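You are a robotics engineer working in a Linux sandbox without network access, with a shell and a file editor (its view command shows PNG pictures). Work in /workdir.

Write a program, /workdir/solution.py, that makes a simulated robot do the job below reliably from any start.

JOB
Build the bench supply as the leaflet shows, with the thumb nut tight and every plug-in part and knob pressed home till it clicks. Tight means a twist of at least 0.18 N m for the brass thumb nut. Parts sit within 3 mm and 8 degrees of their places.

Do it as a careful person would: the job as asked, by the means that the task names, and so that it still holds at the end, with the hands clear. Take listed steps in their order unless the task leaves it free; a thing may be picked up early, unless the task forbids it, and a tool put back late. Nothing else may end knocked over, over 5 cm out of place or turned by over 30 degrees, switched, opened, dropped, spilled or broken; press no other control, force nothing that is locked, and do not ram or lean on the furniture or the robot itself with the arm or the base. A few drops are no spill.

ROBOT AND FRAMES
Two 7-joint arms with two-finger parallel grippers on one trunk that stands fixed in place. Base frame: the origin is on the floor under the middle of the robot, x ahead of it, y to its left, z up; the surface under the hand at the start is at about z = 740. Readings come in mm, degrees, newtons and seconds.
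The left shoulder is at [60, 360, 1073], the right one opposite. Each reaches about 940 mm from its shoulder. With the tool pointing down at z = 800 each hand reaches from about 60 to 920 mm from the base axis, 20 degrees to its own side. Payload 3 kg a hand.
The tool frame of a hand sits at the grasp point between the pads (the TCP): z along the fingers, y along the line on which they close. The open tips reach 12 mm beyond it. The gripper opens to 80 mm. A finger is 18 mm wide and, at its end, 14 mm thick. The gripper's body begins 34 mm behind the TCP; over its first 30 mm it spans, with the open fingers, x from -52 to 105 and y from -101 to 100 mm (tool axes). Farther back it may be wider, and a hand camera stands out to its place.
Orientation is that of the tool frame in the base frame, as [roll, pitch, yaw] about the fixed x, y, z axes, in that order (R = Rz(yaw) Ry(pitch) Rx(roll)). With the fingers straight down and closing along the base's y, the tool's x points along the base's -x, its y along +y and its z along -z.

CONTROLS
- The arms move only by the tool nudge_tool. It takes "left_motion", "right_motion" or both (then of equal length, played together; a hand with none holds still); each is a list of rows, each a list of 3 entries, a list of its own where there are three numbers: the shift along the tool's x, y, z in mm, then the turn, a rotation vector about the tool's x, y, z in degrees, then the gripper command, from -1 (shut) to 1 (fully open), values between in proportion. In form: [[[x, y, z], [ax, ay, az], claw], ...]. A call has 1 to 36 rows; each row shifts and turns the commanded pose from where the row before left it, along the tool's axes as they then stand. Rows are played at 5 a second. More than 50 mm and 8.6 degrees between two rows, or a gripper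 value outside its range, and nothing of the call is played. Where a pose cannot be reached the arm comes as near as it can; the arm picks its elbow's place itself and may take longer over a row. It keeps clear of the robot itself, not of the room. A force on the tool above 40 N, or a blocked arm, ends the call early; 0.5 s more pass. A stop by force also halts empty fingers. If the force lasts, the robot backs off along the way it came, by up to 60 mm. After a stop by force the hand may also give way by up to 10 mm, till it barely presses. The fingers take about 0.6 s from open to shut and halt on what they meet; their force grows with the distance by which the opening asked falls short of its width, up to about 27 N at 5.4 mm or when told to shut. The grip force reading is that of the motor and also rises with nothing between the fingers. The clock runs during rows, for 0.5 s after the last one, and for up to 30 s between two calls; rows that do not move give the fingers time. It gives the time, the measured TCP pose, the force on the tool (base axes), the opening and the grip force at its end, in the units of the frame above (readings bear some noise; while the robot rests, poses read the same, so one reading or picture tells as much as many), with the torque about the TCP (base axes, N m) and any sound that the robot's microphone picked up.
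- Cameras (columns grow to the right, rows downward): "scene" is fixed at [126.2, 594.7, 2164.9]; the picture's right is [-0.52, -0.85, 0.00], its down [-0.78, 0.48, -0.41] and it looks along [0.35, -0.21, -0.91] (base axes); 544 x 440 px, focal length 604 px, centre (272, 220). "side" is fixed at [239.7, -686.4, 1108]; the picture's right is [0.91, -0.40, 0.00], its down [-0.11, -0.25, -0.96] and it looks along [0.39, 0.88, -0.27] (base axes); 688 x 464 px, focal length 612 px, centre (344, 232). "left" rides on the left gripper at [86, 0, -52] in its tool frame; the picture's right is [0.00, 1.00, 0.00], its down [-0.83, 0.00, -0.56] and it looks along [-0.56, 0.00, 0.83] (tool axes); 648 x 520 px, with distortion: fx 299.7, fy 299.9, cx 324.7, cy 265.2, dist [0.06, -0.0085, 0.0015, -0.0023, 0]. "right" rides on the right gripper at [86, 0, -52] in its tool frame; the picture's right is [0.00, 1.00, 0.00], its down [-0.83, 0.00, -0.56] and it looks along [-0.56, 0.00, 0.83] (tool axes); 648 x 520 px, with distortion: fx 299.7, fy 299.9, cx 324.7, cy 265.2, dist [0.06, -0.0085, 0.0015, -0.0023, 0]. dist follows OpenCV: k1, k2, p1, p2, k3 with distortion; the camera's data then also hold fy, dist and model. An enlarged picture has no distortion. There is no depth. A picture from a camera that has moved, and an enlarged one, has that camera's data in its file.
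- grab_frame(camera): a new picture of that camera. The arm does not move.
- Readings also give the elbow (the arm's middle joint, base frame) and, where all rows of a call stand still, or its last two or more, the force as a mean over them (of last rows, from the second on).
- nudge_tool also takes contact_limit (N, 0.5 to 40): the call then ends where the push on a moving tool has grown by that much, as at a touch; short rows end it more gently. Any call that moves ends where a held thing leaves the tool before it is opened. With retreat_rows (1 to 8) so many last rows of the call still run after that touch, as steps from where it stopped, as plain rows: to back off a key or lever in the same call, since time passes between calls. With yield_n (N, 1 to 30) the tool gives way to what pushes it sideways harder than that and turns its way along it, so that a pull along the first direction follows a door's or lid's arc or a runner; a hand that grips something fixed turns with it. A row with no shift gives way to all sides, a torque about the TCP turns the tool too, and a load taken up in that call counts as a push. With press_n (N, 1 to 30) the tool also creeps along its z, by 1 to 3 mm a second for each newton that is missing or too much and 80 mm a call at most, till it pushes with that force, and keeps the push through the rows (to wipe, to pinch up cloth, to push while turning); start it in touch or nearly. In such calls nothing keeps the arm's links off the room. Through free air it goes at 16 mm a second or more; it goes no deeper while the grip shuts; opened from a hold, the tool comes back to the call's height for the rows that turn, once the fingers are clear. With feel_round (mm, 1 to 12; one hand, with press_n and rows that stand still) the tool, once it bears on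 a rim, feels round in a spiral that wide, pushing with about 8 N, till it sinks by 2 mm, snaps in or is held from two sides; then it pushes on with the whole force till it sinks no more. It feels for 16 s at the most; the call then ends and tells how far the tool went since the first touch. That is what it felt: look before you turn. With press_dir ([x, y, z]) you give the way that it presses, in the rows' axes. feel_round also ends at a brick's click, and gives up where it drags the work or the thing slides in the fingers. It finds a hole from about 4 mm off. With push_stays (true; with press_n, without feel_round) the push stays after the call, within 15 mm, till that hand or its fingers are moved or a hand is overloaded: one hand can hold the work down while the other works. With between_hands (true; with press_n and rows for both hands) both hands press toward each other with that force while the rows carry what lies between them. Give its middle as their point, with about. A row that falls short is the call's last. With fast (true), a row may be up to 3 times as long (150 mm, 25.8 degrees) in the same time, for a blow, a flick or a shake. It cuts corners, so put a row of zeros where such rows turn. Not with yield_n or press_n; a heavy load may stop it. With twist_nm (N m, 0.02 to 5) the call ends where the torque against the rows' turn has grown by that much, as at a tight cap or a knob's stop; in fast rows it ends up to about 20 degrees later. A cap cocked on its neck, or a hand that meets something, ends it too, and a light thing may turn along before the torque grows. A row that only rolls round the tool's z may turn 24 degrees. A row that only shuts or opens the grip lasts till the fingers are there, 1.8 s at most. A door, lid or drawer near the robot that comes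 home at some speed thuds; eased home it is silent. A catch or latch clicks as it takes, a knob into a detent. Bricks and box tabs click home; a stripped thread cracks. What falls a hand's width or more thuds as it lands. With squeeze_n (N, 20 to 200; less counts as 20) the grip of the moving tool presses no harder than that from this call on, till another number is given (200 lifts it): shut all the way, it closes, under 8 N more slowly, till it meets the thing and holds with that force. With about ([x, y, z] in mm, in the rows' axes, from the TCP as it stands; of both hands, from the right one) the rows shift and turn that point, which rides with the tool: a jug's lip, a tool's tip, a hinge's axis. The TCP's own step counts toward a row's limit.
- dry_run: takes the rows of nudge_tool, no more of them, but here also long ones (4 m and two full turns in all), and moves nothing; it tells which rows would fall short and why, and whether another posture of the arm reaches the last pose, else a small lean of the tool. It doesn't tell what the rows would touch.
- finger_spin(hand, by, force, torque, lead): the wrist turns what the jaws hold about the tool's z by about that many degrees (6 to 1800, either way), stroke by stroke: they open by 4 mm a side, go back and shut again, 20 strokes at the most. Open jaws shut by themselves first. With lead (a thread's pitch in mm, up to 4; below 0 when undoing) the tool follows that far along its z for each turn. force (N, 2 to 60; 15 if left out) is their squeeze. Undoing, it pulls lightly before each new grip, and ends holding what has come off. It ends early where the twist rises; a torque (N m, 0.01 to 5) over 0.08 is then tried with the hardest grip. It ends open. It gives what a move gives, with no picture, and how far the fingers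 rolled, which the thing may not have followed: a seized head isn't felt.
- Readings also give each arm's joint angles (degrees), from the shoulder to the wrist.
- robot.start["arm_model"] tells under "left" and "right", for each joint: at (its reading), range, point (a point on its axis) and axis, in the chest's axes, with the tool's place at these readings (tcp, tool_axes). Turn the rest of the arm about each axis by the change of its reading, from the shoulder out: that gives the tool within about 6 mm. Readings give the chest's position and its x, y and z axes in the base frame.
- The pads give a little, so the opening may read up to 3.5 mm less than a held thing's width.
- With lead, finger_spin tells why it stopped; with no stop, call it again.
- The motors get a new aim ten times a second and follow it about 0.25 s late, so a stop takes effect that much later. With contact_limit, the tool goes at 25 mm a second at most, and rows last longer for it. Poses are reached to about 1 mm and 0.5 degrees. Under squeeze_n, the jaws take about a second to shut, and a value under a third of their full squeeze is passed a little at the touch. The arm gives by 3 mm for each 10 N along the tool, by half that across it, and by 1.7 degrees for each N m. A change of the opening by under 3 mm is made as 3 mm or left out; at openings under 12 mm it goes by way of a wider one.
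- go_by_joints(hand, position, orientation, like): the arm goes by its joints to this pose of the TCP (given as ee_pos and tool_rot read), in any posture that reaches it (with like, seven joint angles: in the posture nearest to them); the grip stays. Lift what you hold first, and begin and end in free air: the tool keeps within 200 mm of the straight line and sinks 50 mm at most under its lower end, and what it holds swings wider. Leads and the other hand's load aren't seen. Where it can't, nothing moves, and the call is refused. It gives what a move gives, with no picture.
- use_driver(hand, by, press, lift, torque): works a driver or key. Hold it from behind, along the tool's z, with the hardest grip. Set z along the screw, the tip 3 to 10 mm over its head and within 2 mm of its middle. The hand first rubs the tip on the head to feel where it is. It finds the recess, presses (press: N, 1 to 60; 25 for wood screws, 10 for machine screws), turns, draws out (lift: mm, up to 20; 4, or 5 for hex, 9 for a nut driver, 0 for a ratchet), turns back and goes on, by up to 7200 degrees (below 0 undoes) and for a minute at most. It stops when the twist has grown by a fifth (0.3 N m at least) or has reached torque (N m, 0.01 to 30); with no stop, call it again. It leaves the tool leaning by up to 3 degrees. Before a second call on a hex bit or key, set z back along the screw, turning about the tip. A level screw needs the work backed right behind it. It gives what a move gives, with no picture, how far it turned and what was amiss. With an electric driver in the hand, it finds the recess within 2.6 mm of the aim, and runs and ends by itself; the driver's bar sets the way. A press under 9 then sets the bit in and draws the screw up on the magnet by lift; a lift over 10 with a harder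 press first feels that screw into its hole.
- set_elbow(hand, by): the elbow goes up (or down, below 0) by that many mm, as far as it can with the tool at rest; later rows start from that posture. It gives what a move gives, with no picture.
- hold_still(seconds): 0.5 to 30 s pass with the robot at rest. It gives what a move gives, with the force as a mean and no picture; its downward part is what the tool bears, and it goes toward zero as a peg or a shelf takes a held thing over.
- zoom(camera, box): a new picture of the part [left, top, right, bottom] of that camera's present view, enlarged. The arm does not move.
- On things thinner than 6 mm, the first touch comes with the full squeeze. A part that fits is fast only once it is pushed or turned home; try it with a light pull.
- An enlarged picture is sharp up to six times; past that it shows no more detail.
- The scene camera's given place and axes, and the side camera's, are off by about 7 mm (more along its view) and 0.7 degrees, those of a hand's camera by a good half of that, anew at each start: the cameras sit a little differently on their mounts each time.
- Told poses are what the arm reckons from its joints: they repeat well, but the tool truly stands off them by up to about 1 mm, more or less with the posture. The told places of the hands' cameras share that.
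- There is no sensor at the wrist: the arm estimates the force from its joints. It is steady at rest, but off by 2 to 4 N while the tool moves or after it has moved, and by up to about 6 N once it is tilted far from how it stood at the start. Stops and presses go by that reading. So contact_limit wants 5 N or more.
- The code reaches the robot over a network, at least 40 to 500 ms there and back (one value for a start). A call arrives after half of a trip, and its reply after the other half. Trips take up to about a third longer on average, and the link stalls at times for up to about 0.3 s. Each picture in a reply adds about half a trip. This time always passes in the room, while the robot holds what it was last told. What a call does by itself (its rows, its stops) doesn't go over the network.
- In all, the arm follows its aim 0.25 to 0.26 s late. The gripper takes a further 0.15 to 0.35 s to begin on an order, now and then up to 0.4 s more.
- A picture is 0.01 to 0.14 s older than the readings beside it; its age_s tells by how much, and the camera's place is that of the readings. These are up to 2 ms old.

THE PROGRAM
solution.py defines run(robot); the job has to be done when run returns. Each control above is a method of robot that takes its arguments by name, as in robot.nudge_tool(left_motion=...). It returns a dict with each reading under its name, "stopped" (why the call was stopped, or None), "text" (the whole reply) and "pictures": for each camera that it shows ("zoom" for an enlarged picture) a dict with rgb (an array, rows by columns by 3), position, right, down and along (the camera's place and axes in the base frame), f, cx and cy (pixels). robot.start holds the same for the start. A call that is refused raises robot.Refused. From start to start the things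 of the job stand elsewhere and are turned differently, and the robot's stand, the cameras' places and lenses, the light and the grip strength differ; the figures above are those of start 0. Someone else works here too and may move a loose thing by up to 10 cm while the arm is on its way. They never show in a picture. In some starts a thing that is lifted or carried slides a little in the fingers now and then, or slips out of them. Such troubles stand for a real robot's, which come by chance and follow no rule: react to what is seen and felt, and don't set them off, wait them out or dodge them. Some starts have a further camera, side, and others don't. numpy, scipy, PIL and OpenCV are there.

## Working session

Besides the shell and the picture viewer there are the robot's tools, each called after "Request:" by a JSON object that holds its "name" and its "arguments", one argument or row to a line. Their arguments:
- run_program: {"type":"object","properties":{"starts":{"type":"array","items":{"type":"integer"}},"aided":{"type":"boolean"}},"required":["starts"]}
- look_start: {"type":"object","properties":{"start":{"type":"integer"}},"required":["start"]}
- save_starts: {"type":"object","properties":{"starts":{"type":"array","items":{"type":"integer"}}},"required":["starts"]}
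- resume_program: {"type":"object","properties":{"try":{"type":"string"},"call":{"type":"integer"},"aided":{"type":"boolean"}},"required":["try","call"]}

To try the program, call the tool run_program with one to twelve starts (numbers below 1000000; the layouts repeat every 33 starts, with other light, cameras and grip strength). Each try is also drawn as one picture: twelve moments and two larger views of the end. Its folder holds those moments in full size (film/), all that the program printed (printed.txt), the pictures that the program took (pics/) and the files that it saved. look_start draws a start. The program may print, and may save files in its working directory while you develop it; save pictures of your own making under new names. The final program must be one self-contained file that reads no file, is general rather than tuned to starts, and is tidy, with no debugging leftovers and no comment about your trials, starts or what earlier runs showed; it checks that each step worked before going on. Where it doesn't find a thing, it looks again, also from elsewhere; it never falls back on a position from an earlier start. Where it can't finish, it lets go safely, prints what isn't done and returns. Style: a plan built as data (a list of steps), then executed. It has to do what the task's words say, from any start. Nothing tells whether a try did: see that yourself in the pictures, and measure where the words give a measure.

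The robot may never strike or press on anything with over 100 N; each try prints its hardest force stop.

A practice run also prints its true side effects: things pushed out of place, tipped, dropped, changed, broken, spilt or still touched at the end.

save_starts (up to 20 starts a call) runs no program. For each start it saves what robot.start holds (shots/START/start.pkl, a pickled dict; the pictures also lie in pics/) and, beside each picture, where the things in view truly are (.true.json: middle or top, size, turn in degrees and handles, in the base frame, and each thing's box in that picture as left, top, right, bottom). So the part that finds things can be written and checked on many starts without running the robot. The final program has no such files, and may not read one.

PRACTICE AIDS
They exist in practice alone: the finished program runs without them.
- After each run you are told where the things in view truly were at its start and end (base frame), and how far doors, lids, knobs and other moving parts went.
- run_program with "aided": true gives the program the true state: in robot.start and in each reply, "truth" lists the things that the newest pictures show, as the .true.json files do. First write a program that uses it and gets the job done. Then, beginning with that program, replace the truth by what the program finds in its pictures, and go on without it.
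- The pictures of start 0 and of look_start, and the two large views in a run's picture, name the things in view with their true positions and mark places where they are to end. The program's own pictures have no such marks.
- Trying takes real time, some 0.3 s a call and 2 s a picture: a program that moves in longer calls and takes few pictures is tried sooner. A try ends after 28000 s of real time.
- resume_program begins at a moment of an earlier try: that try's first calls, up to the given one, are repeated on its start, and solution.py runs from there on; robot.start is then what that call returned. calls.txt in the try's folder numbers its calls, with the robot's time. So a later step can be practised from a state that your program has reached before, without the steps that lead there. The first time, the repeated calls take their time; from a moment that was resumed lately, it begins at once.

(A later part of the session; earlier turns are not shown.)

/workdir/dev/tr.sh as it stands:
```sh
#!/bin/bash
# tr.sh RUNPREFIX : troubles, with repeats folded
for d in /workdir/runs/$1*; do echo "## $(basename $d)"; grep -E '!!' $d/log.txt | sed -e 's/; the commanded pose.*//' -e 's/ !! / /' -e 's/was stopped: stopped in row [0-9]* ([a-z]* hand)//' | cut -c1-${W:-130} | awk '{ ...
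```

Request:
{"name": "run_program", "arguments": {
  "starts": [36,45,43,51,44,33],
  "aided": true
}}

```text
start 36: the program ran to its end; ended at 749 s after 451 calls; force stops 0; side effects: none; picture: runs/034_start36/film.png
truly, at the start (base frame, mm): supply chassis middle [616.0, 294.0, 786.0], turned -90.0 degrees; ring transformer middle [780.0, 711.0, 761.0], turned -106.0 degrees; clamp disc middle [757.0, 542.0, 758.0], turned 96.0 degrees; brass thumb nut middle [728.0, 650.0, 759.0], turned 170.0 degrees; finned regulator middle [476.0, 190.0, 759.0], turned -151.0 degrees; finned regulator middle [577.0, 122.0, 763.0], turned -24.0 degrees; fan cassette middle [711.0, -147.0, 749.0], turned 1.0 degrees; square rectifier middle [673.0, 564.0, 760.0], turned -8.0 degrees; blue capacitor middle [441.0, 575.0, 751.0], turned 19.0 degrees; blue capacitor middle [705.0, 511.0, 763.0], turned 81.0 degrees; blue capacitor middle [607.0, 668.0, 763.0], turned 34.0 degrees; blue capacitor middle [398.0, 438.0, 751.0], turned -173.0 degrees; orange relay middle [662.0, 65.0, 762.0], turned 137.0 degrees; orange relay middle [700.0, -70.0, 762.0], turned -83.0 degrees; red blade fuse middle [581.0, 722.0, 745.0], turned -127.0 degrees; blue blade fuse middle [488.0, 702.0, 750.0], turned 140.0 degrees
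truly, at the end (base frame, mm): supply chassis middle [615.0, 294.0, 786.0], turned -90.0 degrees; ring transformer middle [780.0, 711.0, 761.0], turned -106.0 degrees; clamp disc middle [757.0, 542.0, 758.0], turned 96.0 degrees; brass thumb nut middle [728.0, 650.0, 759.0], turned 170.0 degrees; finned regulator middle [476.0, 190.0, 759.0], turned -152.0 degrees; finned regulator middle [577.0, 121.0, 763.0], turned -24.0 degrees; fan cassette middle [711.0, -147.0, 749.0], turned 1.0 degrees; square rectifier middle [673.0, 564.0, 760.0], turned -8.0 degrees; blue capacitor middle [613.0, 246.0, 786.0], turned -142.0 degrees; blue capacitor middle [613.0, 327.0, 786.0], turned 145.0 degrees; blue capacitor middle [613.0, 286.0, 786.0], turned -142.0 degrees; blue capacitor middle [613.0, 366.0, 787.0], turned 108.0 degrees; orange relay middle [608.0, 170.0, 785.0], turned 91.0 degrees; orange relay middle [608.0, 207.0, 786.0], turned 90.0 degrees; red blade fuse middle [581.0, 722.0, 745.0], turned -127.0 degrees; blue blade fuse middle [487.0, 702.0, 750.0], turned 139.0 degrees
[451] real 1164s, 96 pictures

start 45: the program ran to its end; ended at 890 s after 512 calls; force stops 0; side effects: none; picture: runs/034_start45/film.png
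truly, at the start (base frame, mm): supply chassis middle [616.0, 194.0, 786.0], turned -90.0 degrees; ring transformer middle [673.0, 602.0, 764.0], turned 82.0 degrees; clamp disc middle [721.0, 510.0, 758.0], turned -150.0 degrees; brass thumb nut middle [811.0, 580.0, 747.0], turned 90.0 degrees; finned regulator middle [785.0, -51.0, 763.0], turned -10.0 degrees; finned regulator middle [745.0, 198.0, 763.0], turned -36.0 degrees; fan cassette middle [744.0, 26.0, 761.0], turned 128.0 degrees; square rectifier middle [466.0, 359.0, 748.0], turned -80.0 degrees; blue capacitor middle [601.0, 593.0, 763.0], turned 128.0 degrees; blue capacitor middle [830.0, 498.0, 751.0], turned -34.0 degrees; blue capacitor middle [466.0, 561.0, 751.0], turned -148.0 degrees; blue capacitor middle [525.0, 510.0, 763.0], turned -55.0 degrees; orange relay middle [462.0, -124.0, 750.0], turned -130.0 degrees; orange relay middle [631.0, -96.0, 762.0], turned 22.0 degrees; red blade fuse middle [502.0, 425.0, 757.0], turned -25.0 degrees; blue blade fuse middle [493.0, 191.0, 757.0], turned 180.0 degrees
truly, at the end (base frame, mm): supply chassis middle [616.0, 194.0, 786.0], turned -90.0 degrees; ring transformer middle [673.0, 603.0, 764.0], turned 81.0 degrees; clamp disc middle [721.0, 510.0, 758.0], turned -150.0 degrees; brass thumb nut middle [811.0, 580.0, 747.0], turned 90.0 degrees; finned regulator middle [785.0, -51.0, 763.0], turned -10.0 degrees; finned regulator middle [745.0, 198.0, 763.0], turned -36.0 degrees; fan cassette middle [744.0, 26.0, 761.0], turned 131.0 degrees; square rectifier middle [466.0, 359.0, 748.0], turned -80.0 degrees; blue capacitor middle [614.0, 146.0, 787.0], turned 142.0 degrees; blue capacitor middle [614.0, 186.0, 787.0], turned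 113.0 degrees; blue capacitor middle [614.0, 226.0, 787.0], turned -144.0 degrees; blue capacitor middle [614.0, 266.0, 786.0], turned -154.0 degrees; orange relay middle [610.0, 69.0, 786.0], turned 90.0 degrees; orange relay middle [610.0, 107.0, 785.0], turned 90.0 degrees; red blade fuse middle [502.0, 425.0, 757.0], turned -25.0 degrees; blue blade fuse middle [493.0, 191.0, 757.0], turned 180.0 degrees
[512] real 1208s, 109 pictures

start 43: the program ran to its end; ended at 794 s after 431 calls; force stops 0; side effects: none; picture: runs/034_start43/film.png
truly, at the start (base frame, mm): supply chassis middle [616.0, 294.0, 786.0], turned -90.0 degrees; ring transformer middle [653.0, 572.0, 766.0], turned 176.0 degrees; clamp disc middle [446.0, 728.0, 746.0], turned 139.0 degrees; brass thumb nut middle [834.0, 554.0, 747.0], turned -56.0 degrees; finned regulator middle [606.0, 86.0, 763.0], turned 46.0 degrees; finned regulator middle [820.0, -91.0, 751.0], turned 114.0 degrees; fan cassette middle [681.0, -59.0, 761.0], turned 175.0 degrees; square rectifier middle [437.0, 628.0, 748.0], turned 178.0 degrees; blue capacitor middle [500.0, 602.0, 763.0], turned -19.0 degrees; blue capacitor middle [743.0, 348.0, 763.0], turned 84.0 degrees; blue capacitor middle [685.0, 724.0, 751.0], turned 38.0 degrees; blue capacitor middle [450.0, 307.0, 751.0], turned 32.0 degrees; orange relay middle [731.0, 437.0, 762.0], turned 124.0 degrees; orange relay middle [664.0, 89.0, 762.0], turned 155.0 degrees; red blade fuse middle [651.0, 750.0, 745.0], turned 33.0 degrees; blue blade fuse middle [614.0, 695.0, 756.0], turned 90.0 degrees
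truly, at the end (base frame, mm): supply chassis middle [616.0, 294.0, 786.0], turned -90.0 degrees; ring transformer middle [653.0, 572.0, 766.0], turned 176.0 degrees; clamp disc middle [446.0, 728.0, 746.0], turned 139.0 degrees; brass thumb nut middle [834.0, 554.0, 747.0], turned -56.0 degrees; finned regulator middle [606.0, 86.0, 763.0], turned 46.0 degrees; finned regulator middle [820.0, -91.0, 751.0], turned 114.0 degrees; fan cassette middle [681.0, -59.0, 761.0], turned 178.0 degrees; square rectifier middle [437.0, 628.0, 748.0], turned 178.0 degrees; blue capacitor middle [614.0, 286.0, 786.0], turned -155.0 degrees; blue capacitor middle [614.0, 326.0, 786.0], turned 92.0 degrees; blue capacitor middle [614.0, 246.0, 786.0], turned 111.0 degrees; blue capacitor middle [614.0, 366.0, 787.0], turned 169.0 degrees; orange relay middle [610.0, 208.0, 786.0], turned 90.0 degrees; orange relay middle [610.0, 170.0, 786.0], turned 90.0 degrees; red blade fuse middle [651.0, 750.0, 745.0], turned 33.0 degrees; blue blade fuse middle [615.0, 695.0, 756.0], turned 90.0 degrees
[431] real 1118s, 92 pictures

start 51: the program ran to its end; ended at 609 s after 374 calls; force stops 0; side effects: none; picture: runs/034_start51/film.png
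truly, at the start (base frame, mm): supply chassis middle [623.0, 215.0, 786.0], turned -94.0 degrees; ring transformer middle [783.0, 565.0, 766.0], turned -26.0 degrees; clamp disc middle [557.0, 443.0, 758.0], turned 95.0 degrees; brass thumb nut middle [569.0, 644.0, 747.0], turned 169.0 degrees; finned regulator middle [814.0, -153.0, 757.0], turned 99.0 degrees; finned regulator middle [607.0, -21.0, 763.0], turned 6.0 degrees; fan cassette middle [644.0, -197.0, 761.0], turned -84.0 degrees; square rectifier middle [558.0, 591.0, 760.0], turned -56.0 degrees; blue capacitor middle [494.0, 520.0, 763.0], turned 37.0 degrees; blue capacitor middle [457.0, 250.0, 751.0], turned -6.0 degrees; blue capacitor middle [446.0, 292.0, 751.0], turned 169.0 degrees; blue capacitor middle [464.0, 364.0, 751.0], turned -165.0 degrees; orange relay middle [620.0, -135.0, 762.0], turned 138.0 degrees; orange relay middle [504.0, -131.0, 762.0], turned 159.0 degrees; red blade fuse middle [574.0, 540.0, 757.0], turned -95.0 degrees; blue blade fuse middle [656.0, 551.0, 757.0], turned -56.0 degrees
truly, at the end (base frame, mm): supply chassis middle [623.0, 215.0, 786.0], turned -94.0 degrees; ring transformer middle [783.0, 565.0, 766.0], turned -26.0 degrees; clamp disc middle [557.0, 443.0, 758.0], turned 95.0 degrees; brass thumb nut middle [569.0, 644.0, 747.0], turned 169.0 degrees; finned regulator middle [814.0, -153.0, 757.0], turned 98.0 degrees; finned regulator middle [607.0, -21.0, 763.0], turned 6.0 degrees; fan cassette middle [644.0, -197.0, 761.0], turned -84.0 degrees; square rectifier middle [558.0, 591.0, 760.0], turned -55.0 degrees; blue capacitor middle [617.0, 167.0, 787.0], turned 43.0 degrees; blue capacitor middle [626.0, 287.0, 786.0], turned -179.0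 degrees; blue capacitor middle [623.0, 247.0, 786.0], turned -138.0 degrees; blue capacitor middle [620.0, 207.0, 787.0], turned 108.0 degrees; orange relay middle [611.0, 129.0, 785.0], turned -95.0 degrees; orange relay middle [608.0, 91.0, 785.0], turned 86.0 degrees; red blade fuse middle [574.0, 539.0, 757.0], turned -95.0 degrees; blue blade fuse middle [656.0, 551.0, 757.0], turned -56.0 degrees
[374] real 869s, 83 pictures

start 44: the program ran to its end; ended at 880 s after 445 calls; force stops 1, the hardest at 40 N; side effects: none; picture: runs/034_start44/film.png
truly, at the start (base frame, mm): supply chassis middle [616.0, 344.0, 786.0], turned -90.0 degrees; ring transformer middle [531.0, 796.0, 754.0], turned 24.0 degrees; clamp disc middle [372.0, 743.0, 746.0], turned 64.0 degrees; brass thumb nut middle [629.0, 731.0, 759.0], turned 1.0 degrees; finned regulator middle [556.0, 24.0, 763.0], turned 5.0 degrees; finned regulator middle [502.0, 144.0, 763.0], turned 117.0 degrees; fan cassette middle [840.0, -5.0, 749.0], turned 119.0 degrees; square rectifier middle [565.0, 725.0, 760.0], turned -102.0 degrees; blue capacitor middle [563.0, 579.0, 763.0], turned -103.0 degrees; blue capacitor middle [482.0, 369.0, 759.0], turned -180.0 degrees; blue capacitor middle [786.0, 715.0, 763.0], turned -152.0 degrees; blue capacitor middle [742.0, 382.0, 763.0], turned -133.0 degrees; orange relay middle [764.0, 48.0, 762.0], turned 123.0 degrees; orange relay middle [747.0, 159.0, 762.0], turned -121.0 degrees; red blade fuse middle [468.0, 397.0, 745.0], turned -31.0 degrees; blue blade fuse middle [734.0, 307.0, 757.0], turned 175.0 degrees
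truly, at the end (base frame, mm): supply chassis middle [616.0, 344.0, 786.0], turned -90.0 degrees; ring transformer middle [531.0, 796.0, 754.0], turned 24.0 degrees; clamp disc middle [372.0, 743.0, 746.0], turned 64.0 degrees; brass thumb nut middle [629.0, 731.0, 759.0], turned 1.0 degrees; finned regulator middle [556.0, 24.0, 763.0], turned 5.0 degrees; finned regulator middle [502.0, 144.0, 763.0], turned 117.0 degrees; fan cassette middle [840.0, -5.0, 749.0], turned 119.0 degrees; square rectifier middle [565.0, 725.0, 760.0], turned -102.0 degrees; blue capacitor middle [614.0, 336.0, 786.0], turned -146.0 degrees; blue capacitor middle [614.0, 416.0, 787.0], turned 176.0 degrees; blue capacitor middle [614.0, 297.0, 786.0], turned -135.0 degrees; blue capacitor middle [614.0, 376.0, 786.0], turned -111.0 degrees; orange relay middle [610.0, 258.0, 785.0], turned -90.0 degrees; orange relay middle [610.0, 220.0, 786.0], turned -90.0 degrees; red blade fuse middle [468.0, 397.0, 745.0], turned -31.0 degrees; blue blade fuse middle [734.0, 308.0, 757.0], turned 175.0 degrees
[445] real 1138s, 92 pictures

start 33: the program ran to its end; ended at 779 s after 450 calls; force stops 0; side effects: none; picture: runs/034_start33/film.png
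truly, at the start (base frame, mm): supply chassis middle [616.0, 244.0, 786.0], turned -90.0 degrees; ring transformer middle [762.0, 639.0, 766.0], turned -91.0 degrees; clamp disc middle [507.0, 661.0, 753.0], turned -36.0 degrees; brass thumb nut middle [673.0, 688.0, 747.0], turned -153.0 degrees; finned regulator middle [746.0, 296.0, 763.0], turned 84.0 degrees; finned regulator middle [442.0, -42.0, 751.0], turned -120.0 degrees; fan cassette middle [671.0, -48.0, 761.0], turned 102.0 degrees; square rectifier middle [839.0, 561.0, 748.0], turned 34.0 degrees; blue capacitor middle [577.0, 635.0, 763.0], turned 113.0 degrees; blue capacitor middle [435.0, 622.0, 751.0], turned -53.0 degrees; blue capacitor middle [614.0, 587.0, 763.0], turned 114.0 degrees; blue capacitor middle [655.0, 486.0, 763.0], turned -127.0 degrees; orange relay middle [819.0, -51.0, 750.0], turned -4.0 degrees; orange relay middle [793.0, -188.0, 750.0], turned 136.0 degrees; red blade fuse middle [487.0, 514.0, 755.0], turned -180.0 degrees; blue blade fuse middle [472.0, 187.0, 745.0], turned -68.0 degrees
truly, at the end (base frame, mm): supply chassis middle [615.0, 244.0, 786.0], turned -90.0 degrees; ring transformer middle [762.0, 639.0, 766.0], turned -91.0 degrees; clamp disc middle [507.0, 661.0, 753.0], turned -36.0 degrees; brass thumb nut middle [673.0, 688.0, 747.0], turned -153.0 degrees; finned regulator middle [746.0, 296.0, 763.0], turned 84.0 degrees; finned regulator middle [442.0, -42.0, 751.0], turned -120.0 degrees; fan cassette middle [671.0, -48.0, 761.0], turned 110.0 degrees; square rectifier middle [839.0, 561.0, 748.0], turned 34.0 degrees; blue capacitor middle [613.0, 196.0, 786.0], turned 170.0 degrees; blue capacitor middle [613.0, 237.0, 786.0], turned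 22.0 degrees; blue capacitor middle [613.0, 277.0, 786.0], turned 140.0 degrees; blue capacitor middle [614.0, 316.0, 786.0], turned 173.0 degrees; orange relay middle [608.0, 120.0, 785.0], turned 90.0 degrees; orange relay middle [608.0, 158.0, 786.0], turned 90.0 degrees; red blade fuse middle [486.0, 514.0, 755.0], turned -180.0 degrees; blue blade fuse middle [472.0, 187.0, 745.0], turned -68.0 degrees
[450] real 1119s, 92 pictures
```

```bash
cd /workdir; python3 dev/v3.py 034 2>&1 | tail -30; bash dev/tr.sh 034; grep -c 'heard: snap' runs/034_*/log.txt
```

```text
kind tilt lean feels tilt_before handturn handshift bytop support
itor 3 1 1 0 0.9 1.0 False 0.66 start43
elay 3 2 0 1 0.6 0.2 False 0.96 start43
elay 3 3 0 2 0.6 0.2 False 0.99 start43
elay 3 2 0 3 0.7 0.3 False 0.99 start44
elay 3 2 0 2 0.6 0.3 False 0.99 start51
elay 2 3 2 2 0.4 1.7 False 0.96 start36
elay 2 1 0 2 0.7 0.5 False 0.99 start36
elay 2 1 0 1 0.5 0.2 False 1.0 start51
itor 1 0 0 1 0.6 0.2 False 0.94 start33
itor 1 0 0 1 0.5 0.7 False 0.92 start33
itor 1 1 0 1 0.5 0.2 False 0.91 start33
elay 1 29 0 1 0.6 0.4 False 0.98 start33
elay 1 1 2 0 0.7 1.2 False 0.96 start33
itor 1 0 0 1 0.5 0.2 False 0.95 start36
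itor 1 0 0 0 0.4 0.4 False 0.92 start36
itor 1 0 0 0 0.2 0.2 False 0.93 start43
itor 1 0 1 0 2.2 0.7 False 0.91 start43
elay 1 19 0 0 0.8 0.7 False 0.98 start44
itor 1 0 0 0 0.5 0.1 False 0.95 start45
itor 1 1 0 0 0.4 0.3 False 0.67 start45
itor 1 0 0 1 0.8 0.5 False 0.93 start45
elay 1 1 0 0 0.8 0.2 False 0.98 start45
itor 0 0 0 0 0.5 0.2 False 0.93 start33
itor 0 1 0 0 0.6 0.2 False 0.95 start36
itor feel0 [12  9]; itor feel1 [0 1 0 1]; itor feel2+ [1]; 
elay feel0 [0 3 2 4]; elay feel2+ [1 1 1]; elay lean>20 [0 1]; 

## 034_start33
## 034_start36
[222] capacitor: the right hand : the held thing left the tool
## 034_start43
## 034_start44
## 034_start45
[240] capacitor: the left hand was stopped: stopped (left hand): the held thing left the tool
[248] capacitor: the capacitor is not where it was seen
[270] capacitor: the right hand was stopped: stopped (right hand): the held thing left the tool
## 034_start51
runs/034_start33/log.txt:6
runs/034_start36/log.txt:6
runs/034_start43/log.txt:6
runs/034_start44/log.txt:6
runs/034_start45/log.txt:6
runs/034_start51/log.txt:6
```

```bash
cd /workdir; grep -n -i 'force' runs/034_start44/log.txt | cut -c1-330 | head; grep -n -B8 -A8 -i 'stopped' runs/034_start44/log.txt | grep -v contact_limit | cut -c1-260 | head -0; grep -i 'force' runs/034_start44/calls.txt | head -5 | cut -c1-300
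```

```text
120:[114]    nudge_tool left n9 {'contact_limit': 7} t240 p[612.9 417.3 801.2] r[ 179.6   -0.8 -174.3] F[1.4 0.4 1. ] q o21.8 g42.6 stopped in row 8 (left hand): the force on the tool changed by as much as was asked; the commanded pose now lies on the row's line, as far along as the tool got head pan, tilt: [24.8, 48.4]
206:[180]    nudge_tool left n8 {'contact_limit': 7} t372 p[612.4 377.  805.8] r[ 179.7    0.  -137.2] F[0.9 0.1 0.9] q o20.9 g41.7 stopped in row 6 (left hand): the force on the tool changed by as much as was asked; the commanded pose now lies on the row's line, as far along as the tool got head pan, tilt: [24.8, 48.4]
295:[249]    nudge_tool left n9 {'contact_limit': 7} t506 p[613.7 337.9 806.3] r[ 179.7   -0.4 -135.5] F[0.3 1.1 0.4] q o20.9 g42.1 stopped in row 7 (left hand): the force on the tool changed by as much as was asked; the commanded pose now lies on the row's line, as far along as the tool got head pan, tilt: [24.8, 48.4]
387:[321]    nudge_tool left n9 {'contact_limit': 7} t648 p[613.2 297.4 802.8] r[ 179.9   -0.5 -128.2] F[-0.2  1.   1.4] q o21.8 g42.4 stopped in row 7 (left hand): the force on the tool changed by as much as was asked; the commanded pose now lies on the row's line, as far along as the tool got head pan, tilt: [24.8, 48.4]
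421:[346]    nudge_tool left n7 {'contact_limit': 6} t692 p[384.9 204.9 759.5] r[-179.6    0.9   89.4] F[0.9 1.4 0.6] q o33.2 g42.1 stopped in row 7 (left hand): the force on the tool passed its limit at 40 N (the readings are from after the stop); the commanded pose is now the measured one head pan, tilt: [24.8, 48.4]
472:[386]    nudge_tool left n8 {'contact_limit': 7} t767 p[609.3 219.8 801.7] r[179.9   2.1  90.1] F[ 1.2 -1.5  0.1] q o26.0 g41.8 stopped in row 5 (left hand): the force on the tool changed by as much as was asked; the commanded pose now lies on the row's line, as far along as the tool got head pan, tilt: [24.8, 48.4]
531:[434]    nudge_tool left n9 {'contact_limit': 7} t862 p[609.6 260.1 810.4] r[-179.5   19.    90.5] F[1.4 2.  0.4] q o25.0 g41.9 stopped in row 7 (left hand): the force on the tool changed by as much as was asked; the commanded pose now lies on the row's line, as far along as the tool got head pan, tilt: [24.8, 48.4]
```

```bash
cd /workdir; sed -n 396,445p runs/034_start44/log.txt | cut -c1-250; cat src/i_plan.py | sed -n 1,340p
```

```text
[330]    nudge_tool left n4 {'contact_limit': 15} t662 p[612.5 296.9 842.2] r[ 179.7   -0.4 -127.7] F[-0.3  0.8 -1.4] q o27.9 g0.0  head pan, tilt: [24.8, 48.4]
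[331] home capacitor True 0.90 [ 0.   0.4  0.6  0.1 -0.1  0.2] err[-0.6  1.4 -1.1] tilt 0.2/0
[331] == pick relay real 858s
[331] plan pick left other w34 lean2 c9.1 at [746.7 162.  768.3] g[-8.3  0.  -0. ] 1.9s
[332]    go_by_joints left n0  t667 p[752.3 159.5 845.2] r[-179.9   -9.1  167.5] F[0.  3.1 1.1] q[15 51  0 71  0 66  3] o27.9 g0.0  head pan, tilt: [24.8, 48.4]
[333] part relay 0.66/0.98 at [746.5 161.  760.4] moved [1.2 3.8] err[-0.5  2.  -1.6] tilt 90.7/90
[333]   settled [746.3 161.1 760.8] err[-0.7  2.1 -1.2] tilt 90.1/90
[333] plan pick left other w34 lean0 c9.0 at [746.3 161.1 766.1] g[-5.3  0.  -0. ] 1.2s
[334]    nudge_tool left n2  t670 p[752.3 159.7 845.3] r[-179.9   -9.   167.6] F[-0.1  3.2  0.8] q o49.8 g0.2  head pan, tilt: [24.8, 48.4]
[335]    go_by_joints left n0  t672 p[746.5 161.  811.9] r[ 179.9   -0.1 -164.2] F[1.1 0.9 0.5] q[16 48  0 85  0 46 32] o49.8 g0.1  head pan, tilt: [24.8, 48.4]
[336] part relay 0.58/0.98 at [746.7 160.9 761.2] moved [0.7 0.7] err[-0.3  1.9 -0.8] tilt 89.9/90
[336] part relay 0.62/0.83 at [746.4 161.  761.4] moved [0.4 0.8] err[-0.6  2.  -0.6] tilt 90.5/90
[336]   settled [746.6 161.  761.1] err[-0.4  2.  -0.9] tilt 90.1/90
[336] plan pick left other w34 lean0 c8.6 at [746.6 161.  766.4] g[-5.3  0.  -0. ] 1.2s
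[337]    nudge_tool left n2  t676 p[746.5 161.2 811. ] r[ 179.9   -0.1 -164.3] F[0.7 1.2 0.2] q o39.8 g0.1  head pan, tilt: [24.8, 48.4]
[338]    nudge_tool left n2  t677 p[746.3 161.5 790. ] r[-179.5   -0.5 -163.8] F[ 1.6 -0.2 -1. ] q o39.8 g0.0  head pan, tilt: [24.8, 48.4]
[339]    nudge_tool left n6 {'contact_limit': 8} t679 p[747.4 160.4 767.3] r[-179.9    0.  -164.2] F[-0.7  1.2  1. ] q o39.8 g0.1  head pan, tilt: [24.8, 48.4]
[340]    nudge_tool left n3  t681 p[747.4 160.4 767.4] r[-179.9    0.  -164.2] F[-0.7  0.9  1.2] q o33.2 g42.0  head pan, tilt: [24.8, 48.4]
[341]    nudge_tool left n2  t682 p[747.7 160.8 813. ] r[-179.9    0.1 -164.2] F[-0.4  1.1 -0.6] q o33.2 g42.1  head pan, tilt: [24.8, 48.4]
[342] held relay 0.49/0.97 moved [-0.3 -0.6  0.5 -0.4  0.8 -0.5] err[-0.8  1.7  0.8] tilt 89.7/90 0.1s
[342] == put_down relay real 879s
[342] put_down left other w34 lean1 c3.1 at [384.9 204.8 756.5] g[-6.8 -0.2 -0.1] 1.5s
[343]    go_by_joints left n0  t686 p[586.4 156.3 818.7] r[-178.8    0.3  142.3] F[ 0.6  0.8 -0.3] q[ 20  26   0 123   2  29 -18] o33.2 g41.9  head pan, tilt: [24.8, 48.4]
[344]    go_by_joints left n0  t688 p[385.  205.1 816.9] r[-179.6    1.    89.3] F[ 1.7  0.8 -0.3] q[ 26   4   0 162   4  12 -69] o33.2 g41.9  head pan, tilt: [24.8, 48.4]
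[345]    nudge_tool left n2  t690 p[384.2 204.6 786.3] r[-179.6    0.9   89.4] F[1.  2.6 0.7] q o33.2 g41.8  head pan, tilt: [24.8, 48.4]
[346]    nudge_tool left n7 {'contact_limit': 6} t692 p[384.9 204.9 759.5] r[-179.6    0.9   89.4] F[0.9 1.4 0.6] q o33.2 g42.1 stopped in row 7 (left hand): the force on the tool passed its limit at 40 N (the readings are from after the stop); the c
[347]    nudge_tool left n2  t693 p[384.8 205.  759.6] r[-179.6    0.9   89.4] F[0.7 1.6 0.7] q o41.1 g0.0  head pan, tilt: [24.8, 48.4]
[348]    nudge_tool left n4 {'contact_limit': 15} t696 p[385.2 205.4 803.7] r[-179.6    0.9   89.4] F[1.  0.7 0.1] q o41.1 g0.1  head pan, tilt: [24.8, 48.4]
[348] == pick relay real 894s
[348] plan pick right side w26 lean0 c1.8 at [372.  205.1 758. ] g[ -5.3   0.  -12.9] 0.5s
[349]    go_by_joints left n0  t700 p[379.8 569.8 988.7] r[ 179.9    0.1 -179.9] F[ 0.3  1.3 -0.2] q[-32 -22   0 155   0  47 -32] o41.1 g0.0  head pan, tilt: [24.8, 48.4]
[350]    go_by_joints right n0  t703 p[ 554.8 -197.2  968.4] r[ 178.9   -4.3 -149.9] F[-0.6 -1.   0.9] q[ 11   5   6 127   0  51 -11] o28.6 g0.0  head pan, tilt: [24.8, 48.4]
[351]    go_by_joints right n0  t706 p[385.9 207.3 843.1] r[-179.9   -8.7 -120.1] F[-1.2 -0.2  0.8] q[59 39  0 94  0 55  0] o28.6 g0.1  head pan, tilt: [24.8, 48.4]
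[352] part relay 0.69/0.96 at [385.7 204.3 750. ] moved [2.9 1.8] err[ 0.7 -0.7 -0. ] tilt 90.8/90
[352]   settled [385.7 204.5 748.9] err[ 0.7 -0.5 -1.1] tilt 90.0/90
[352] plan pick right side w26 lean0 c2.2 at [372.7 204.7 757.2] g[ -8.3   0.  -12.9] 0.5s
[353]    nudge_tool right n2  t710 p[385.9 208.6 843.1] r[-180.    -8.9 -120.1] F[-0.9 -0.4  0.9] q o41.5 g0.0  head pan, tilt: [24.8, 48.4]
[354]    go_by_joints right n0  t712 p[372.6 204.6 802.5] r[179.9  -0.1 178.7] F[ 0.6 -0.1 -0.2] q[ 61  38   0 104   1  36  61] o41.5 g0.1  head pan, tilt: [24.8, 48.4]
[355] part relay 0.57/0.97 at [385.4 203.9 750.4] moved [1.6 0.3] err[ 0.4 -1.1  0.4] tilt 90.1/90
[355] part relay 0.67/0.98 at [385.5 204.  750.4] moved [0.2 0.7] err[ 0.5 -1.   0.4] tilt 90.2/90
[355]   settled [385.7 204.  750. ] err[ 0.7 -1.   0. ] tilt 90.1/90
[355] plan pick right side w26 lean0 c1.8 at [372.8 204.2 755.3] g[ -5.3   0.  -12.9] 0.0s
[356]    nudge_tool right n2  t715 p[373.  204.7 802.4] r[179.9  -0.1 178.8] F[ 0.6 -0.2 -0.3] q o31.5 g0.0  head pan, tilt: [24.8, 48.4]
[357]    nudge_tool right n2  t716 p[372.5 203.6 778.9] r[179.9  -0.1 179.3] F[-0.6 -0.8  1.6] q o31.5 g0.1  head pan, tilt: [24.8, 48.4]
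[358]    nudge_tool right n6 {'contact_limit': 8} t718 p[373.  204.3 755.6] r[179.9  -0.1 179.3] F[0.6 0.  3.4] q o31.5 g0.0  head pan, tilt: [24.8, 48.4]
[359]    nudge_tool right n3  t720 p[373.  204.2 755.6] r[179.9  -0.1 179.3] F[0.6 0.  3.4] q o25.2 g42.4  head pan, tilt: [24.8, 48.4]
[360]    nudge_tool right n2  t721 p[372.9 204.3 800.7] r[179.7   0.  179.2] F[ 0.   0.3 -1.6] q o25.2 g41.7  head pan, tilt: [24.8, 48.4]
[361] held relay 0.35/0.98 moved [-0.1  0.  -0.5 -0.  -0.1  0. ] err[-0.7 -0.8 -0.6] tilt 89.9/90 0.1s
[361] == hand_over relay real 914s
[362]    go_by_joints right n0  t725 p[414.3 167.5 829.7] r[ 155.2    8.1 -134.4] F[0.5 1.1 0.5] q[ 54  32   0 112  47  32 -34] o25.2 g42.3  head pan, tilt: [24.8, 48.4]


# ---------------------------------------------------------------- planning

SLACK, HOVER = 6.0, 45.0
HAND_OVER_COST, PUT_DOWN_COST, DETOUR_COST = 1.5, 5.0, 8.5


@dataclass(eq=False)
class Grasp:
    """The tool's pose in a part's frame.

    entry names the end or side that the fingers come from; doubt is how far off (mm) the pose may be."""
    kind: Kind
    pose: np.ndarray
    width: float
    cost: float = 0.0
    entry: str = 'other'
    doubt: float = 1.2

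    @cached_property
    def boxes(self):
        return hand_boxes(self.width - 1, self.width + SLACK)

    @cached_property
    def possible(self):
        own, boxes = Obstacles(self.kind.shape.surface), hand_boxes(self.width + 1.6, self.width + SLACK)
        return self.width < 70 and own.room(self.pose @ shift(0, 0, 2), boxes, 1) > 0.4


@cache
def grasps_of(kind):
    """The grasps of a kind of part, but for those that its symmetry repeats."""
    entries = []
    for direction, width, breadth, low, high in kind.grips:
        face, half = turn(Z, direction - 90) @ shift(0, 0, (low + high) / 2), (high - low) / 2
        entries += [('top', face @ turn(Y, 180), width, half, breadth), ('bottom', face, width, half, breadth),
                    ('side', face @ turn(Y, 90), width, breadth, half)]
    if kind.rests_on(RESTS[0]) and kind.height > 15.5 and kind is not RING:
        x, y = kind.shape.size[:2] / 2 * (0.75 if kind.round else 1)
        entries += [('other', turn(X, 90), kind.height, y, x), ('other', turn(X, 90) @ turn(Y, 90), kind.height, x, y)]
    grasps = []
    for entry, facing, width, deep, wide in entries:
        offsets = {0}
        if entry == 'side':
            offsets |= {wide - k for k in (-3, -1.5, 0, 2, 4, 7) if k < wide} | {min(0, 7 - wide)}
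        stances = list(itertools.product(sorted(offsets), (0, 15, -15, 30, -30, 45, -45)))
        if entry == 'top' and 9 <= wide <= 14:
            stances += [(offset, 0) for offset in (-9, -4, 4, 9)]
        for (offset, lean), overlap, flip in itertools.product(stances, (6, 7, 8, 10, 12, 14, 17, 20), (0, 180)):
            across = min(offset + 9, wide) - max(offset - 9, -wide)
            pivot = min(overlap / 2, deep)
            pose = (facing @ shift(offset, 0, pivot - deep) @ turn(Y, lean) @ turn(Z, flip)
                    @ shift(0, 0, overlap - pivot - TIP))
            cost = (0.1 * abs(min(17, 2 * deep + 7) - overlap) + 0.25 * max(0, 9 - overlap)
                    + 0.12 * max(0, min(13, 2 * wide) - across) + (abs(lean) / 15) ** 1.5 * 0.4
                    + 0.1 * abs(offset) * (entry == 'top'))
            grasps.append(Grasp(kind, pose, width, cost, entry))
    return sorted(grasps, key=lambda grasp: grasp.cost)


def grasp_held(arm):
    """The grasp in which an arm holds its part."""
    kind, pose = arm.load.kind, inverse(arm.hold)
    across = carry(arm.hold, kind.shape.surface)
    across = across[(abs(across[:, 0]) < 9) & (across[:, 2] < TIP), 1]
    square = abs(pose[2, 1]) < 0.09 and (kind.round or abs(pose[:2, 1]).max() > 0.996)
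    entry = 'other' if not square else 'top' if pose[2, 2] < -0.68 else 'bottom' if pose[2, 2] > 0.68 else 'side'
    return Grasp(kind, pose, np.ptp(across) if len(across) else arm.opening, 0, entry, 0)


SLANTS = [(pointing(yaw, lean) @ turn(X, roll), abs(lean) / 30 + abs(roll) / 20)
          for yaw in range(0, 360, 10) for lean in (0, 12, -12, 24, -20, 33, 40, 47) for roll in (0, 12, -12)]


def askew_grasps(kind, pose, facing, cost, ground):
    """The grasps of a lying part with the tool turned a given way, in which both pads get a firm hold."""
    facing, points = frame(facing[:3, :3], pose[:3, 3]), carry(pose, kind.shape.surface)
    x, y, z = carry(inverse(facing), points).T
    low = pose[2, 3] + 2 if kind.round and abs(pose[2, 2]) < 0.7 else points[:, 2].max() - 4
    along = abs(facing[:3, 1] @ pose[:3, :3])
    askew = np.degrees(np.arccos(min(1, max(along[2], np.hypot(*along[:2])) if kind.round else along.max())))
    for offset in np.linspace(-0.54, 0.54, 7) * kind.radius:
        between = abs(x - offset) < 10
        tool = facing @ shift(offset, (y[between].max() + y[between].min()) / 2, -TIP)
        tips = fingertips(tool, np.ptp(y[between]))
        deepest = min((tips[:, 2] - ground.under(tips) - 1.5).min() / -tool[2, 2], z.min() + 24)
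        for less in (0, 2, 4, 6):
            held = between & (z < deepest - less + 1.5)
            firm = held & (z < deepest - less - 0.5) & (abs(x - offset) < 8.5)
            if not firm.any() or np.ptp(y[held]) < 0.8 * kind.shape.size.min():
                continue
            width, middle = np.ptp(y[held]), (y[held].max() + y[held].min()) / 2
            tool = facing @ shift(offset, middle, deepest - less - TIP)
            touched = [points[firm & (side * (y - middle) > width / 2 - 2.5)] for side in (-1, 1)]
            corner = on_fingertips(tool, (0, 0, 0))[2, 3]
            if all((side[:, 2] < low).any() and side[:, 2].max() > tool[2, 3] - corner + 2.5 for side in touched):
                off = np.linalg.norm(sum(side[:, :2].mean(0) for side in touched) / 2 - pose[:2, 3])
                yield Grasp(kind, inverse(pose) @ tool, width, cost + askew / 15 + off / 5 + less / 8, 'askew')


@dataclass
class Choice:
    """A possible move: its cost, the tool's pose, and the grasp and arm that it uses.

    giver is the other hand's pose in a hand-over, and by the way that a dragged part goes."""
    cost: float
    tool: np.ndarray
    grasp: Grasp = None
    arm: Arm = None
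    giver: np.ndarray = None
    by: np.ndarray = None


def cheapest(choices):
    return min(filter(None, choices), key=lambda choice: choice.cost, default=None)


class Planner:
    """Chooses how one part gets from where it is to its seat, among given obstacles."""

    def __init__(self, left, right, step, seat, obstacles):
        self.left, self.right, self.bench, self.step, self.kind = left, right, left.bench, step, step.kind
        self.seat, self.obstacles, self.round_seat = seat, obstacles, obstacles.near(seat[:3, 3], 170)
        self.strains, self.fits, self.offers, self.meetings = {}, {}, {}, {}

    def strain(self, arm, tool):
        """The cost of an arm's postures at a pose and on the way in; infinite if out of reach.

        Only at the edge of its reach may a posture be both cramped and stretched."""
        key = arm.side, (tool[:3, :3] * 20).round().astype(int).tobytes(), (tool[:3, 3] // 12).tobytes()
        if key not in self.strains:
            joints = arm.linkage.solve(tool)
            before = None if joints is None else arm.linkage.solve(tool @ shift(0, 0, -HOVER), joints)
            strain = np.inf if before is None else max(map(arm.linkage.strain, (joints, before)))
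            barred = any(np.less(gap(tool, goal), (90, 10)).all() for goal in arm.barred)
            far = np.linalg.norm((tool[:3, 3] - arm.linkage.points[0])[:2]) > 835
            bearable = strain < 1.1 or far and strain < 1.7 and joints[3] > 40
            self.strains[key] = 2 * strain if bearable and not barred else np.inf
        return self.strains[key]

    def fit(self, grasp):
        """The left hand's best pose for putting the part home in a grasp."""
        if grasp not in self.fits:
            best = None
            if grasp.entry == 'top' and angle(grasp.pose[:3, 2], -Z) < self.step.most_lean:
                tools = self.seat @ self.kind.turns @ grasp.pose
                for tool in sorted(tools, key=lambda tool: tool[0, 0] + 0.3 * tool[1, 0]):
                    room = self.round_seat.room(tool, grasp.boxes)
                    cost = 0.25 * max(0, 5 - room) + 0.1 * (1 + tool[0, 0])
                    if room > 0.3 + grasp.doubt and (best is None or cost < best.cost):
                        best = cheapest([best, Choice(cost + self.strain(self.left, tool), tool, grasp)])
            self.fits[grasp] = best if best and best.cost < np.inf else None
        return self.fits[grasp]

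    def meeting(self, giving, taking):
        """The cost and the part's pose of the best place for two grasps to meet."""
        between = inverse(giving.pose) @ taking
        key = (between[:3, :3] * 8).round().astype(int).tobytes()
        if key not in self.meetings:
            level = swing(giving.pose[:3, 2] - taking[:3, 2], Y)
            poses = [shift(*self.bench.stage, self.bench.table + height) @ turn(Z, yaw) @ turn(Y, roll) @ level
                     for height in (80, 95, 120, 170) for yaw in (0, -20, 20) for roll in range(0, 360, 15)]
            costs = [2 + (pose @ giving.pose)[2, 2] + (pose @ taking)[2, 2] + pose[2, 3] / 400 - 2.7 for pose in poses]
            found = []
            for cost, pose in sorted(zip(costs, poses), key=lambda pair: pair[0])[:120]:
                if cost < min((c for c, _ in found), default=3) and all(
                        self.obstacles.room(pose @ tool, giving.boxes, 15) >= 15 for tool in (giving.pose, taking)):
                    cost += self.strain(self.right, pose @ giving.pose)
                    cost += self.strain(self.left, pose @ taking) if cost < np.inf else 0
                    found += [(cost, pose @ giving.pose)] if cost < 5 else []
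            self.meetings[key] = min(found, key=lambda pair: pair[0], default=None)
        return self.meetings[key]

    def offer(self, giving):
        """The best way for the left hand to take the part from above out of the right one."""
        if giving not in self.offers:
            best, options = None, []
            if giving.entry in ('side', 'bottom'):
                spin = turn(Z, np.degrees(np.arctan2(giving.pose[1, 1], giving.pose[0, 1])))
                turns = spin @ self.kind.turns[::6] if self.kind.round else self.kind.turns
                tops = [grasp for grasp in grasps_of(self.kind)
                        if grasp.entry == 'top' and grasp.possible and grasp.pose[2, 2] < -0.8]
                for _, group in itertools.groupby(sorted(tops, key=lambda top: top.width), lambda top: top.width):
                    group = [(top, way @ top.pose) for top in group for way in turns]
                    poses = np.array([pose for _, pose in group])
                    rooms = room_between(giving.pose, giving.boxes, poses, group[0][0].boxes)
                    crossed = abs(poses[:, :3, 1] @ giving.pose[:3, 1]) < 0.5
                    options += [(top.cost + 0.2 * max(0, 4 - room) + 0.8 * cross, top, pose)
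                                for (top, pose), room, cross in zip(group, rooms, crossed) if room > 0.8 + giving.doubt]
            for cost, top, pose in sorted(options, key=lambda option: option[0]):
                if best and cost >= best.cost:
                    break
                fit = self.fit(top)
                cost += fit.cost if fit else PUT_DOWN_COST if self.kind.rests_on(RESTS[0]) else np.inf
                meeting = cost < (best.cost if best else np.inf) and self.meeting(giving, pose)
                if meeting:
                    best = cheapest([best, Choice(cost + max(meeting[0], 0), meeting[1] @ inverse(giving.pose) @ pose,
                                                  Grasp(self.kind, pose, top.width, 0, 'top'), self.left, meeting[1])])
            self.offers[giving] = best
        return self.offers[giving]

    def onward(self, arm, grasp):
        """The cost of getting the part home from an arm's grasp."""
        if arm is self.left and self.fit(grasp):
            return self.fit(grasp).cost
        if arm is self.right and self.offer(grasp):
            return HAND_OVER_COST + self.offer(grasp).cost
        return DETOUR_COST

    def cost_of_taking(self, arm, grasp, tool, ground, near):
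        """What a grasp of a loose part costs for want of room and reach; infinite if it can't be done."""
        tips = fingertips(tool, grasp.width)
        if (tips[:, 2] - ground.under(tips)).min() < 1.2 or not grasp.possible:
            return np.inf
        room = near.room(tool, grasp.boxes, 4)
        if room < 1.2:
            return np.inf
        return 0.2 * (4 - room) + self.strain(arm, tool) + 0.3 * (gap(arm.pose, tool)[1] > 10)

    def pick(self, pose, ground, limit=np.inf):
        """The best way to take the part squarely from a pose, if one costs less than limit."""
        grasps, near = grasps_of(self.kind), self.obstacles.near(pose[:3, 3], 190)
        if self.kind.round:
            x, y = pose[2 if abs(pose[2, 2]) < 0.995 else 0, :2]
            pose = pose @ turn(Z, np.degrees(np.arctan2(-x, y)))
        tools = (pose @ self.kind.turns)[:, None] @ np.array([grasp.pose for grasp in grasps])
        options, best = [], None
        for way, number in zip(*np.nonzero((tools[..., 2, 2] < -0.55) & (abs(tools[..., 2, 1]) < 0.5))):
            grasp, tool = grasps[number], tools[way, number]
            cost = grasp.cost + 1.5 * (1 + tool[2, 2])
            options += [(cost + DETOUR_COST * (grasp.entry != 'top'), cost, self.left, grasp, tool),
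                        (cost + (HAND_OVER_COST if grasp.entry in ('side', 'bottom') else DETOUR_COST),
                         cost, self.right, grasp, tool)]
        for bound, cost, arm, grasp, tool in sorted(options, key=lambda option: option[0]):
            if bound >= limit:
                break
            cost += self.cost_of_taking(arm, grasp, tool, ground, near)
            if cost < limit and cost + self.onward(arm, grasp) < limit:
                limit = cost + self.onward(arm, grasp)
                best = Choice(limit, tool, grasp, arm)
        return best

    def snatch(self, kind, pose, ground):
        """The best way to lift a part out of a tight place, with the jaws askew to it if need be."""
        near, best = self.obstacles.near(pose[:3, 3], 190), None
        options = [grasp for facing, cost in SLANTS for grasp in askew_grasps(kind, pose, facing, cost, ground)]
        for grasp in sorted(options, key=lambda grasp: grasp.cost):
            if best and grasp.cost >= best.cost:
                break
            for arm in (self.left, self.right):
                cost = grasp.cost + self.cost_of_taking(arm, grasp, pose @ grasp.pose, ground, near)
                best = cheapest([best, Choice(cost, pose @ grasp.pose, grasp, arm)]) if cost < np.inf else best
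        return best

    def drag(self, kind, pose, ground):
        """The best way to slide a part toward an opener place, with shut fingertips on its top."""
        near, boxes, points = self.obstacles.near(pose[:3, 3], 260), hand_boxes(0, 0), carry(pose, kind.shape.surface)
        middle, foot = pose[:3, 3], points[:, 2].min()
        top = np.r_[middle[:2], points[np.linalg.norm((points - middle)[:, :2], axis=1) < 7, 2].max()]
        solid, tall = (KDTree(near.points[near.points[:, 2] > height, :2]) for height in (foot + 3, top[2] + 30))

        def openness(by):
            reach = min(np.linalg.norm((middle + by - arm.linkage.points[0])[:2]) for arm in (self.left, self.right))
            far, close = (things.query((middle + by)[:2])[0] for things in (tall, solid))
            return min(far, 120) + min(close, kind.radius + 25) - 0.7 * max(0, reach - 760)

        def slides(by):
            return ground.under(middle + by + 10 * unit(by)) > foot - 3 and all(
                solid.query((points[::4] + share * by)[:, :2])[0].min() > 2 for share in (0.3, 0.65, 1))

        def clear(arm, tool):
            return near.room(tool, boxes, 3) > 1.5 and self.strain(arm, tool) < np.inf

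        ways = [carry(turn(Z, yaw), length * X) for length in (20, 35, 55) for yaw in range(0, 360, 15)]
        tools = [on_fingertips(facing, top) for facing, _ in sorted(SLANTS, key=lambda slant: slant[1])]
        starts = [(arm, tool) for tool in tools for arm in (self.left, self.right) if clear(arm, tool)]
        for by in sorted(filter(slides, ways), key=openness, reverse=True):
            for arm, tool in starts:
                if clear(arm, shift(by / 2) @ tool) and clear(arm, shift(by) @ tool):
                    return Choice(0, tool, arm=arm, by=by)
        return None

    def free_spots(self, ground):
        """Flat spots that both arms reach, the roomiest first."""
        front = self.bench.mat[0, 3] - 255
        spots = np.array([(x, y, 0) for x in np.arange(front, 640, 15) for y in range(-140, 220, 15)], float)
        spots[:, 2] = ground.under(spots)
        spots = spots[np.ptp(ground.under(spots[:, None] + 55 * DIRECTIONS), axis=1) < 1]
        tall = self.obstacles.points[self.obstacles.points[:, 2] > self.bench.table + 13][::5]
        room = np.array([np.linalg.norm(tall[:, :2] - spot[:2], axis=1).min() for spot in spots])
        worth = np.minimum(room, 130) - 0.25 * np.linalg.norm(spots[:, :2] - self.bench.stage, axis=1)
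        while len(spots):
            spot = spots[worth.argmax()]
            yield spot
            apart = np.linalg.norm(spots - spot, axis=1) > 70
            spots, worth = spots[apart], worth[apart]

    def let_go(self, arm, ground):
        """A tool's pose with the fingertips on a free spot, in which the held part hangs as it lay."""
        level = swing(carry(DOWN, arm.up), Z) @ DOWN
        for spot in itertools.islice(self.free_spots(ground), 4):
            tools = [on_fingertips(turn(Z, yaw) @ tilt, spot + 2 * Z)
                     for tilt in (level, DOWN) for yaw in (0, 45, -45, 90, -90, 180)]
            for tool in tools:
                if self.obstacles.room(shift(0, 0, 6) @ tool, hand_boxes(0, 80)) > 5 and self.strain(arm, tool) < 1.5:
                    return tool
        raise Trouble('there is no room to set it down')

    def put_down(self, arm, grasp, ground):
        """Where to put the part down so that the rest of its way is easiest."""
        best = None
        spin = np.eye(4)
        if self.kind.round:
            across = grasp.pose[:3, 1] if abs(grasp.pose[2, 1]) < 0.7 else grasp.pose[:3, 0]
            spin = turn(Z, -np.degrees(np.arctan2(across[1], across[0])))
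        rests = [rest @ spin @ way for rest in RESTS if self.kind.rests_on(rest) for way in (np.eye(4), turn(Z, 180))]
        for spot in itertools.islice(self.free_spots(ground), 4):
            for rest, yaw in itertools.product(rests, range(0, 360, 30)):
                pose = ground.drop(self.kind, np.array([shift(spot) @ turn(Z, yaw) @ rest]))[0]
                tool = pose @ grasp.pose
                roll = np.degrees(np.arcsin(tool[2, 1]))
                if tool[2, 2] > -0.6 or abs(roll) > 45:
                    continue
                hanging = tool @ turn(X, roll * (abs(roll) > 5)) @ inverse(grasp.pose)
                tool = shift(0, 0, 0.8) @ ground.drop(self.kind, np.array([hanging]))[0] @ grasp.pose
                tool[2, 3] += max(0, 1.2 - self.obstacles.room(tool, grasp.boxes))
                if self.obstacles.room(tool, grasp.boxes) < 1:
                    continue
                cost = abs(roll) / 10 + (tool @ inverse(grasp.pose) - pose)[2, 3] / 3 + self.strain(arm, tool)
                limit = best.cost - cost - 0.2 if best else 30
                if cost < np.inf and limit > 0:
                    again = self.pick(pose, ground, min(limit, DETOUR_COST))
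                    best = cheapest([best, Choice(cost + (again.cost if again else 20), tool, grasp, arm)])
            if best and best.cost < 12:
                break
        return best
```

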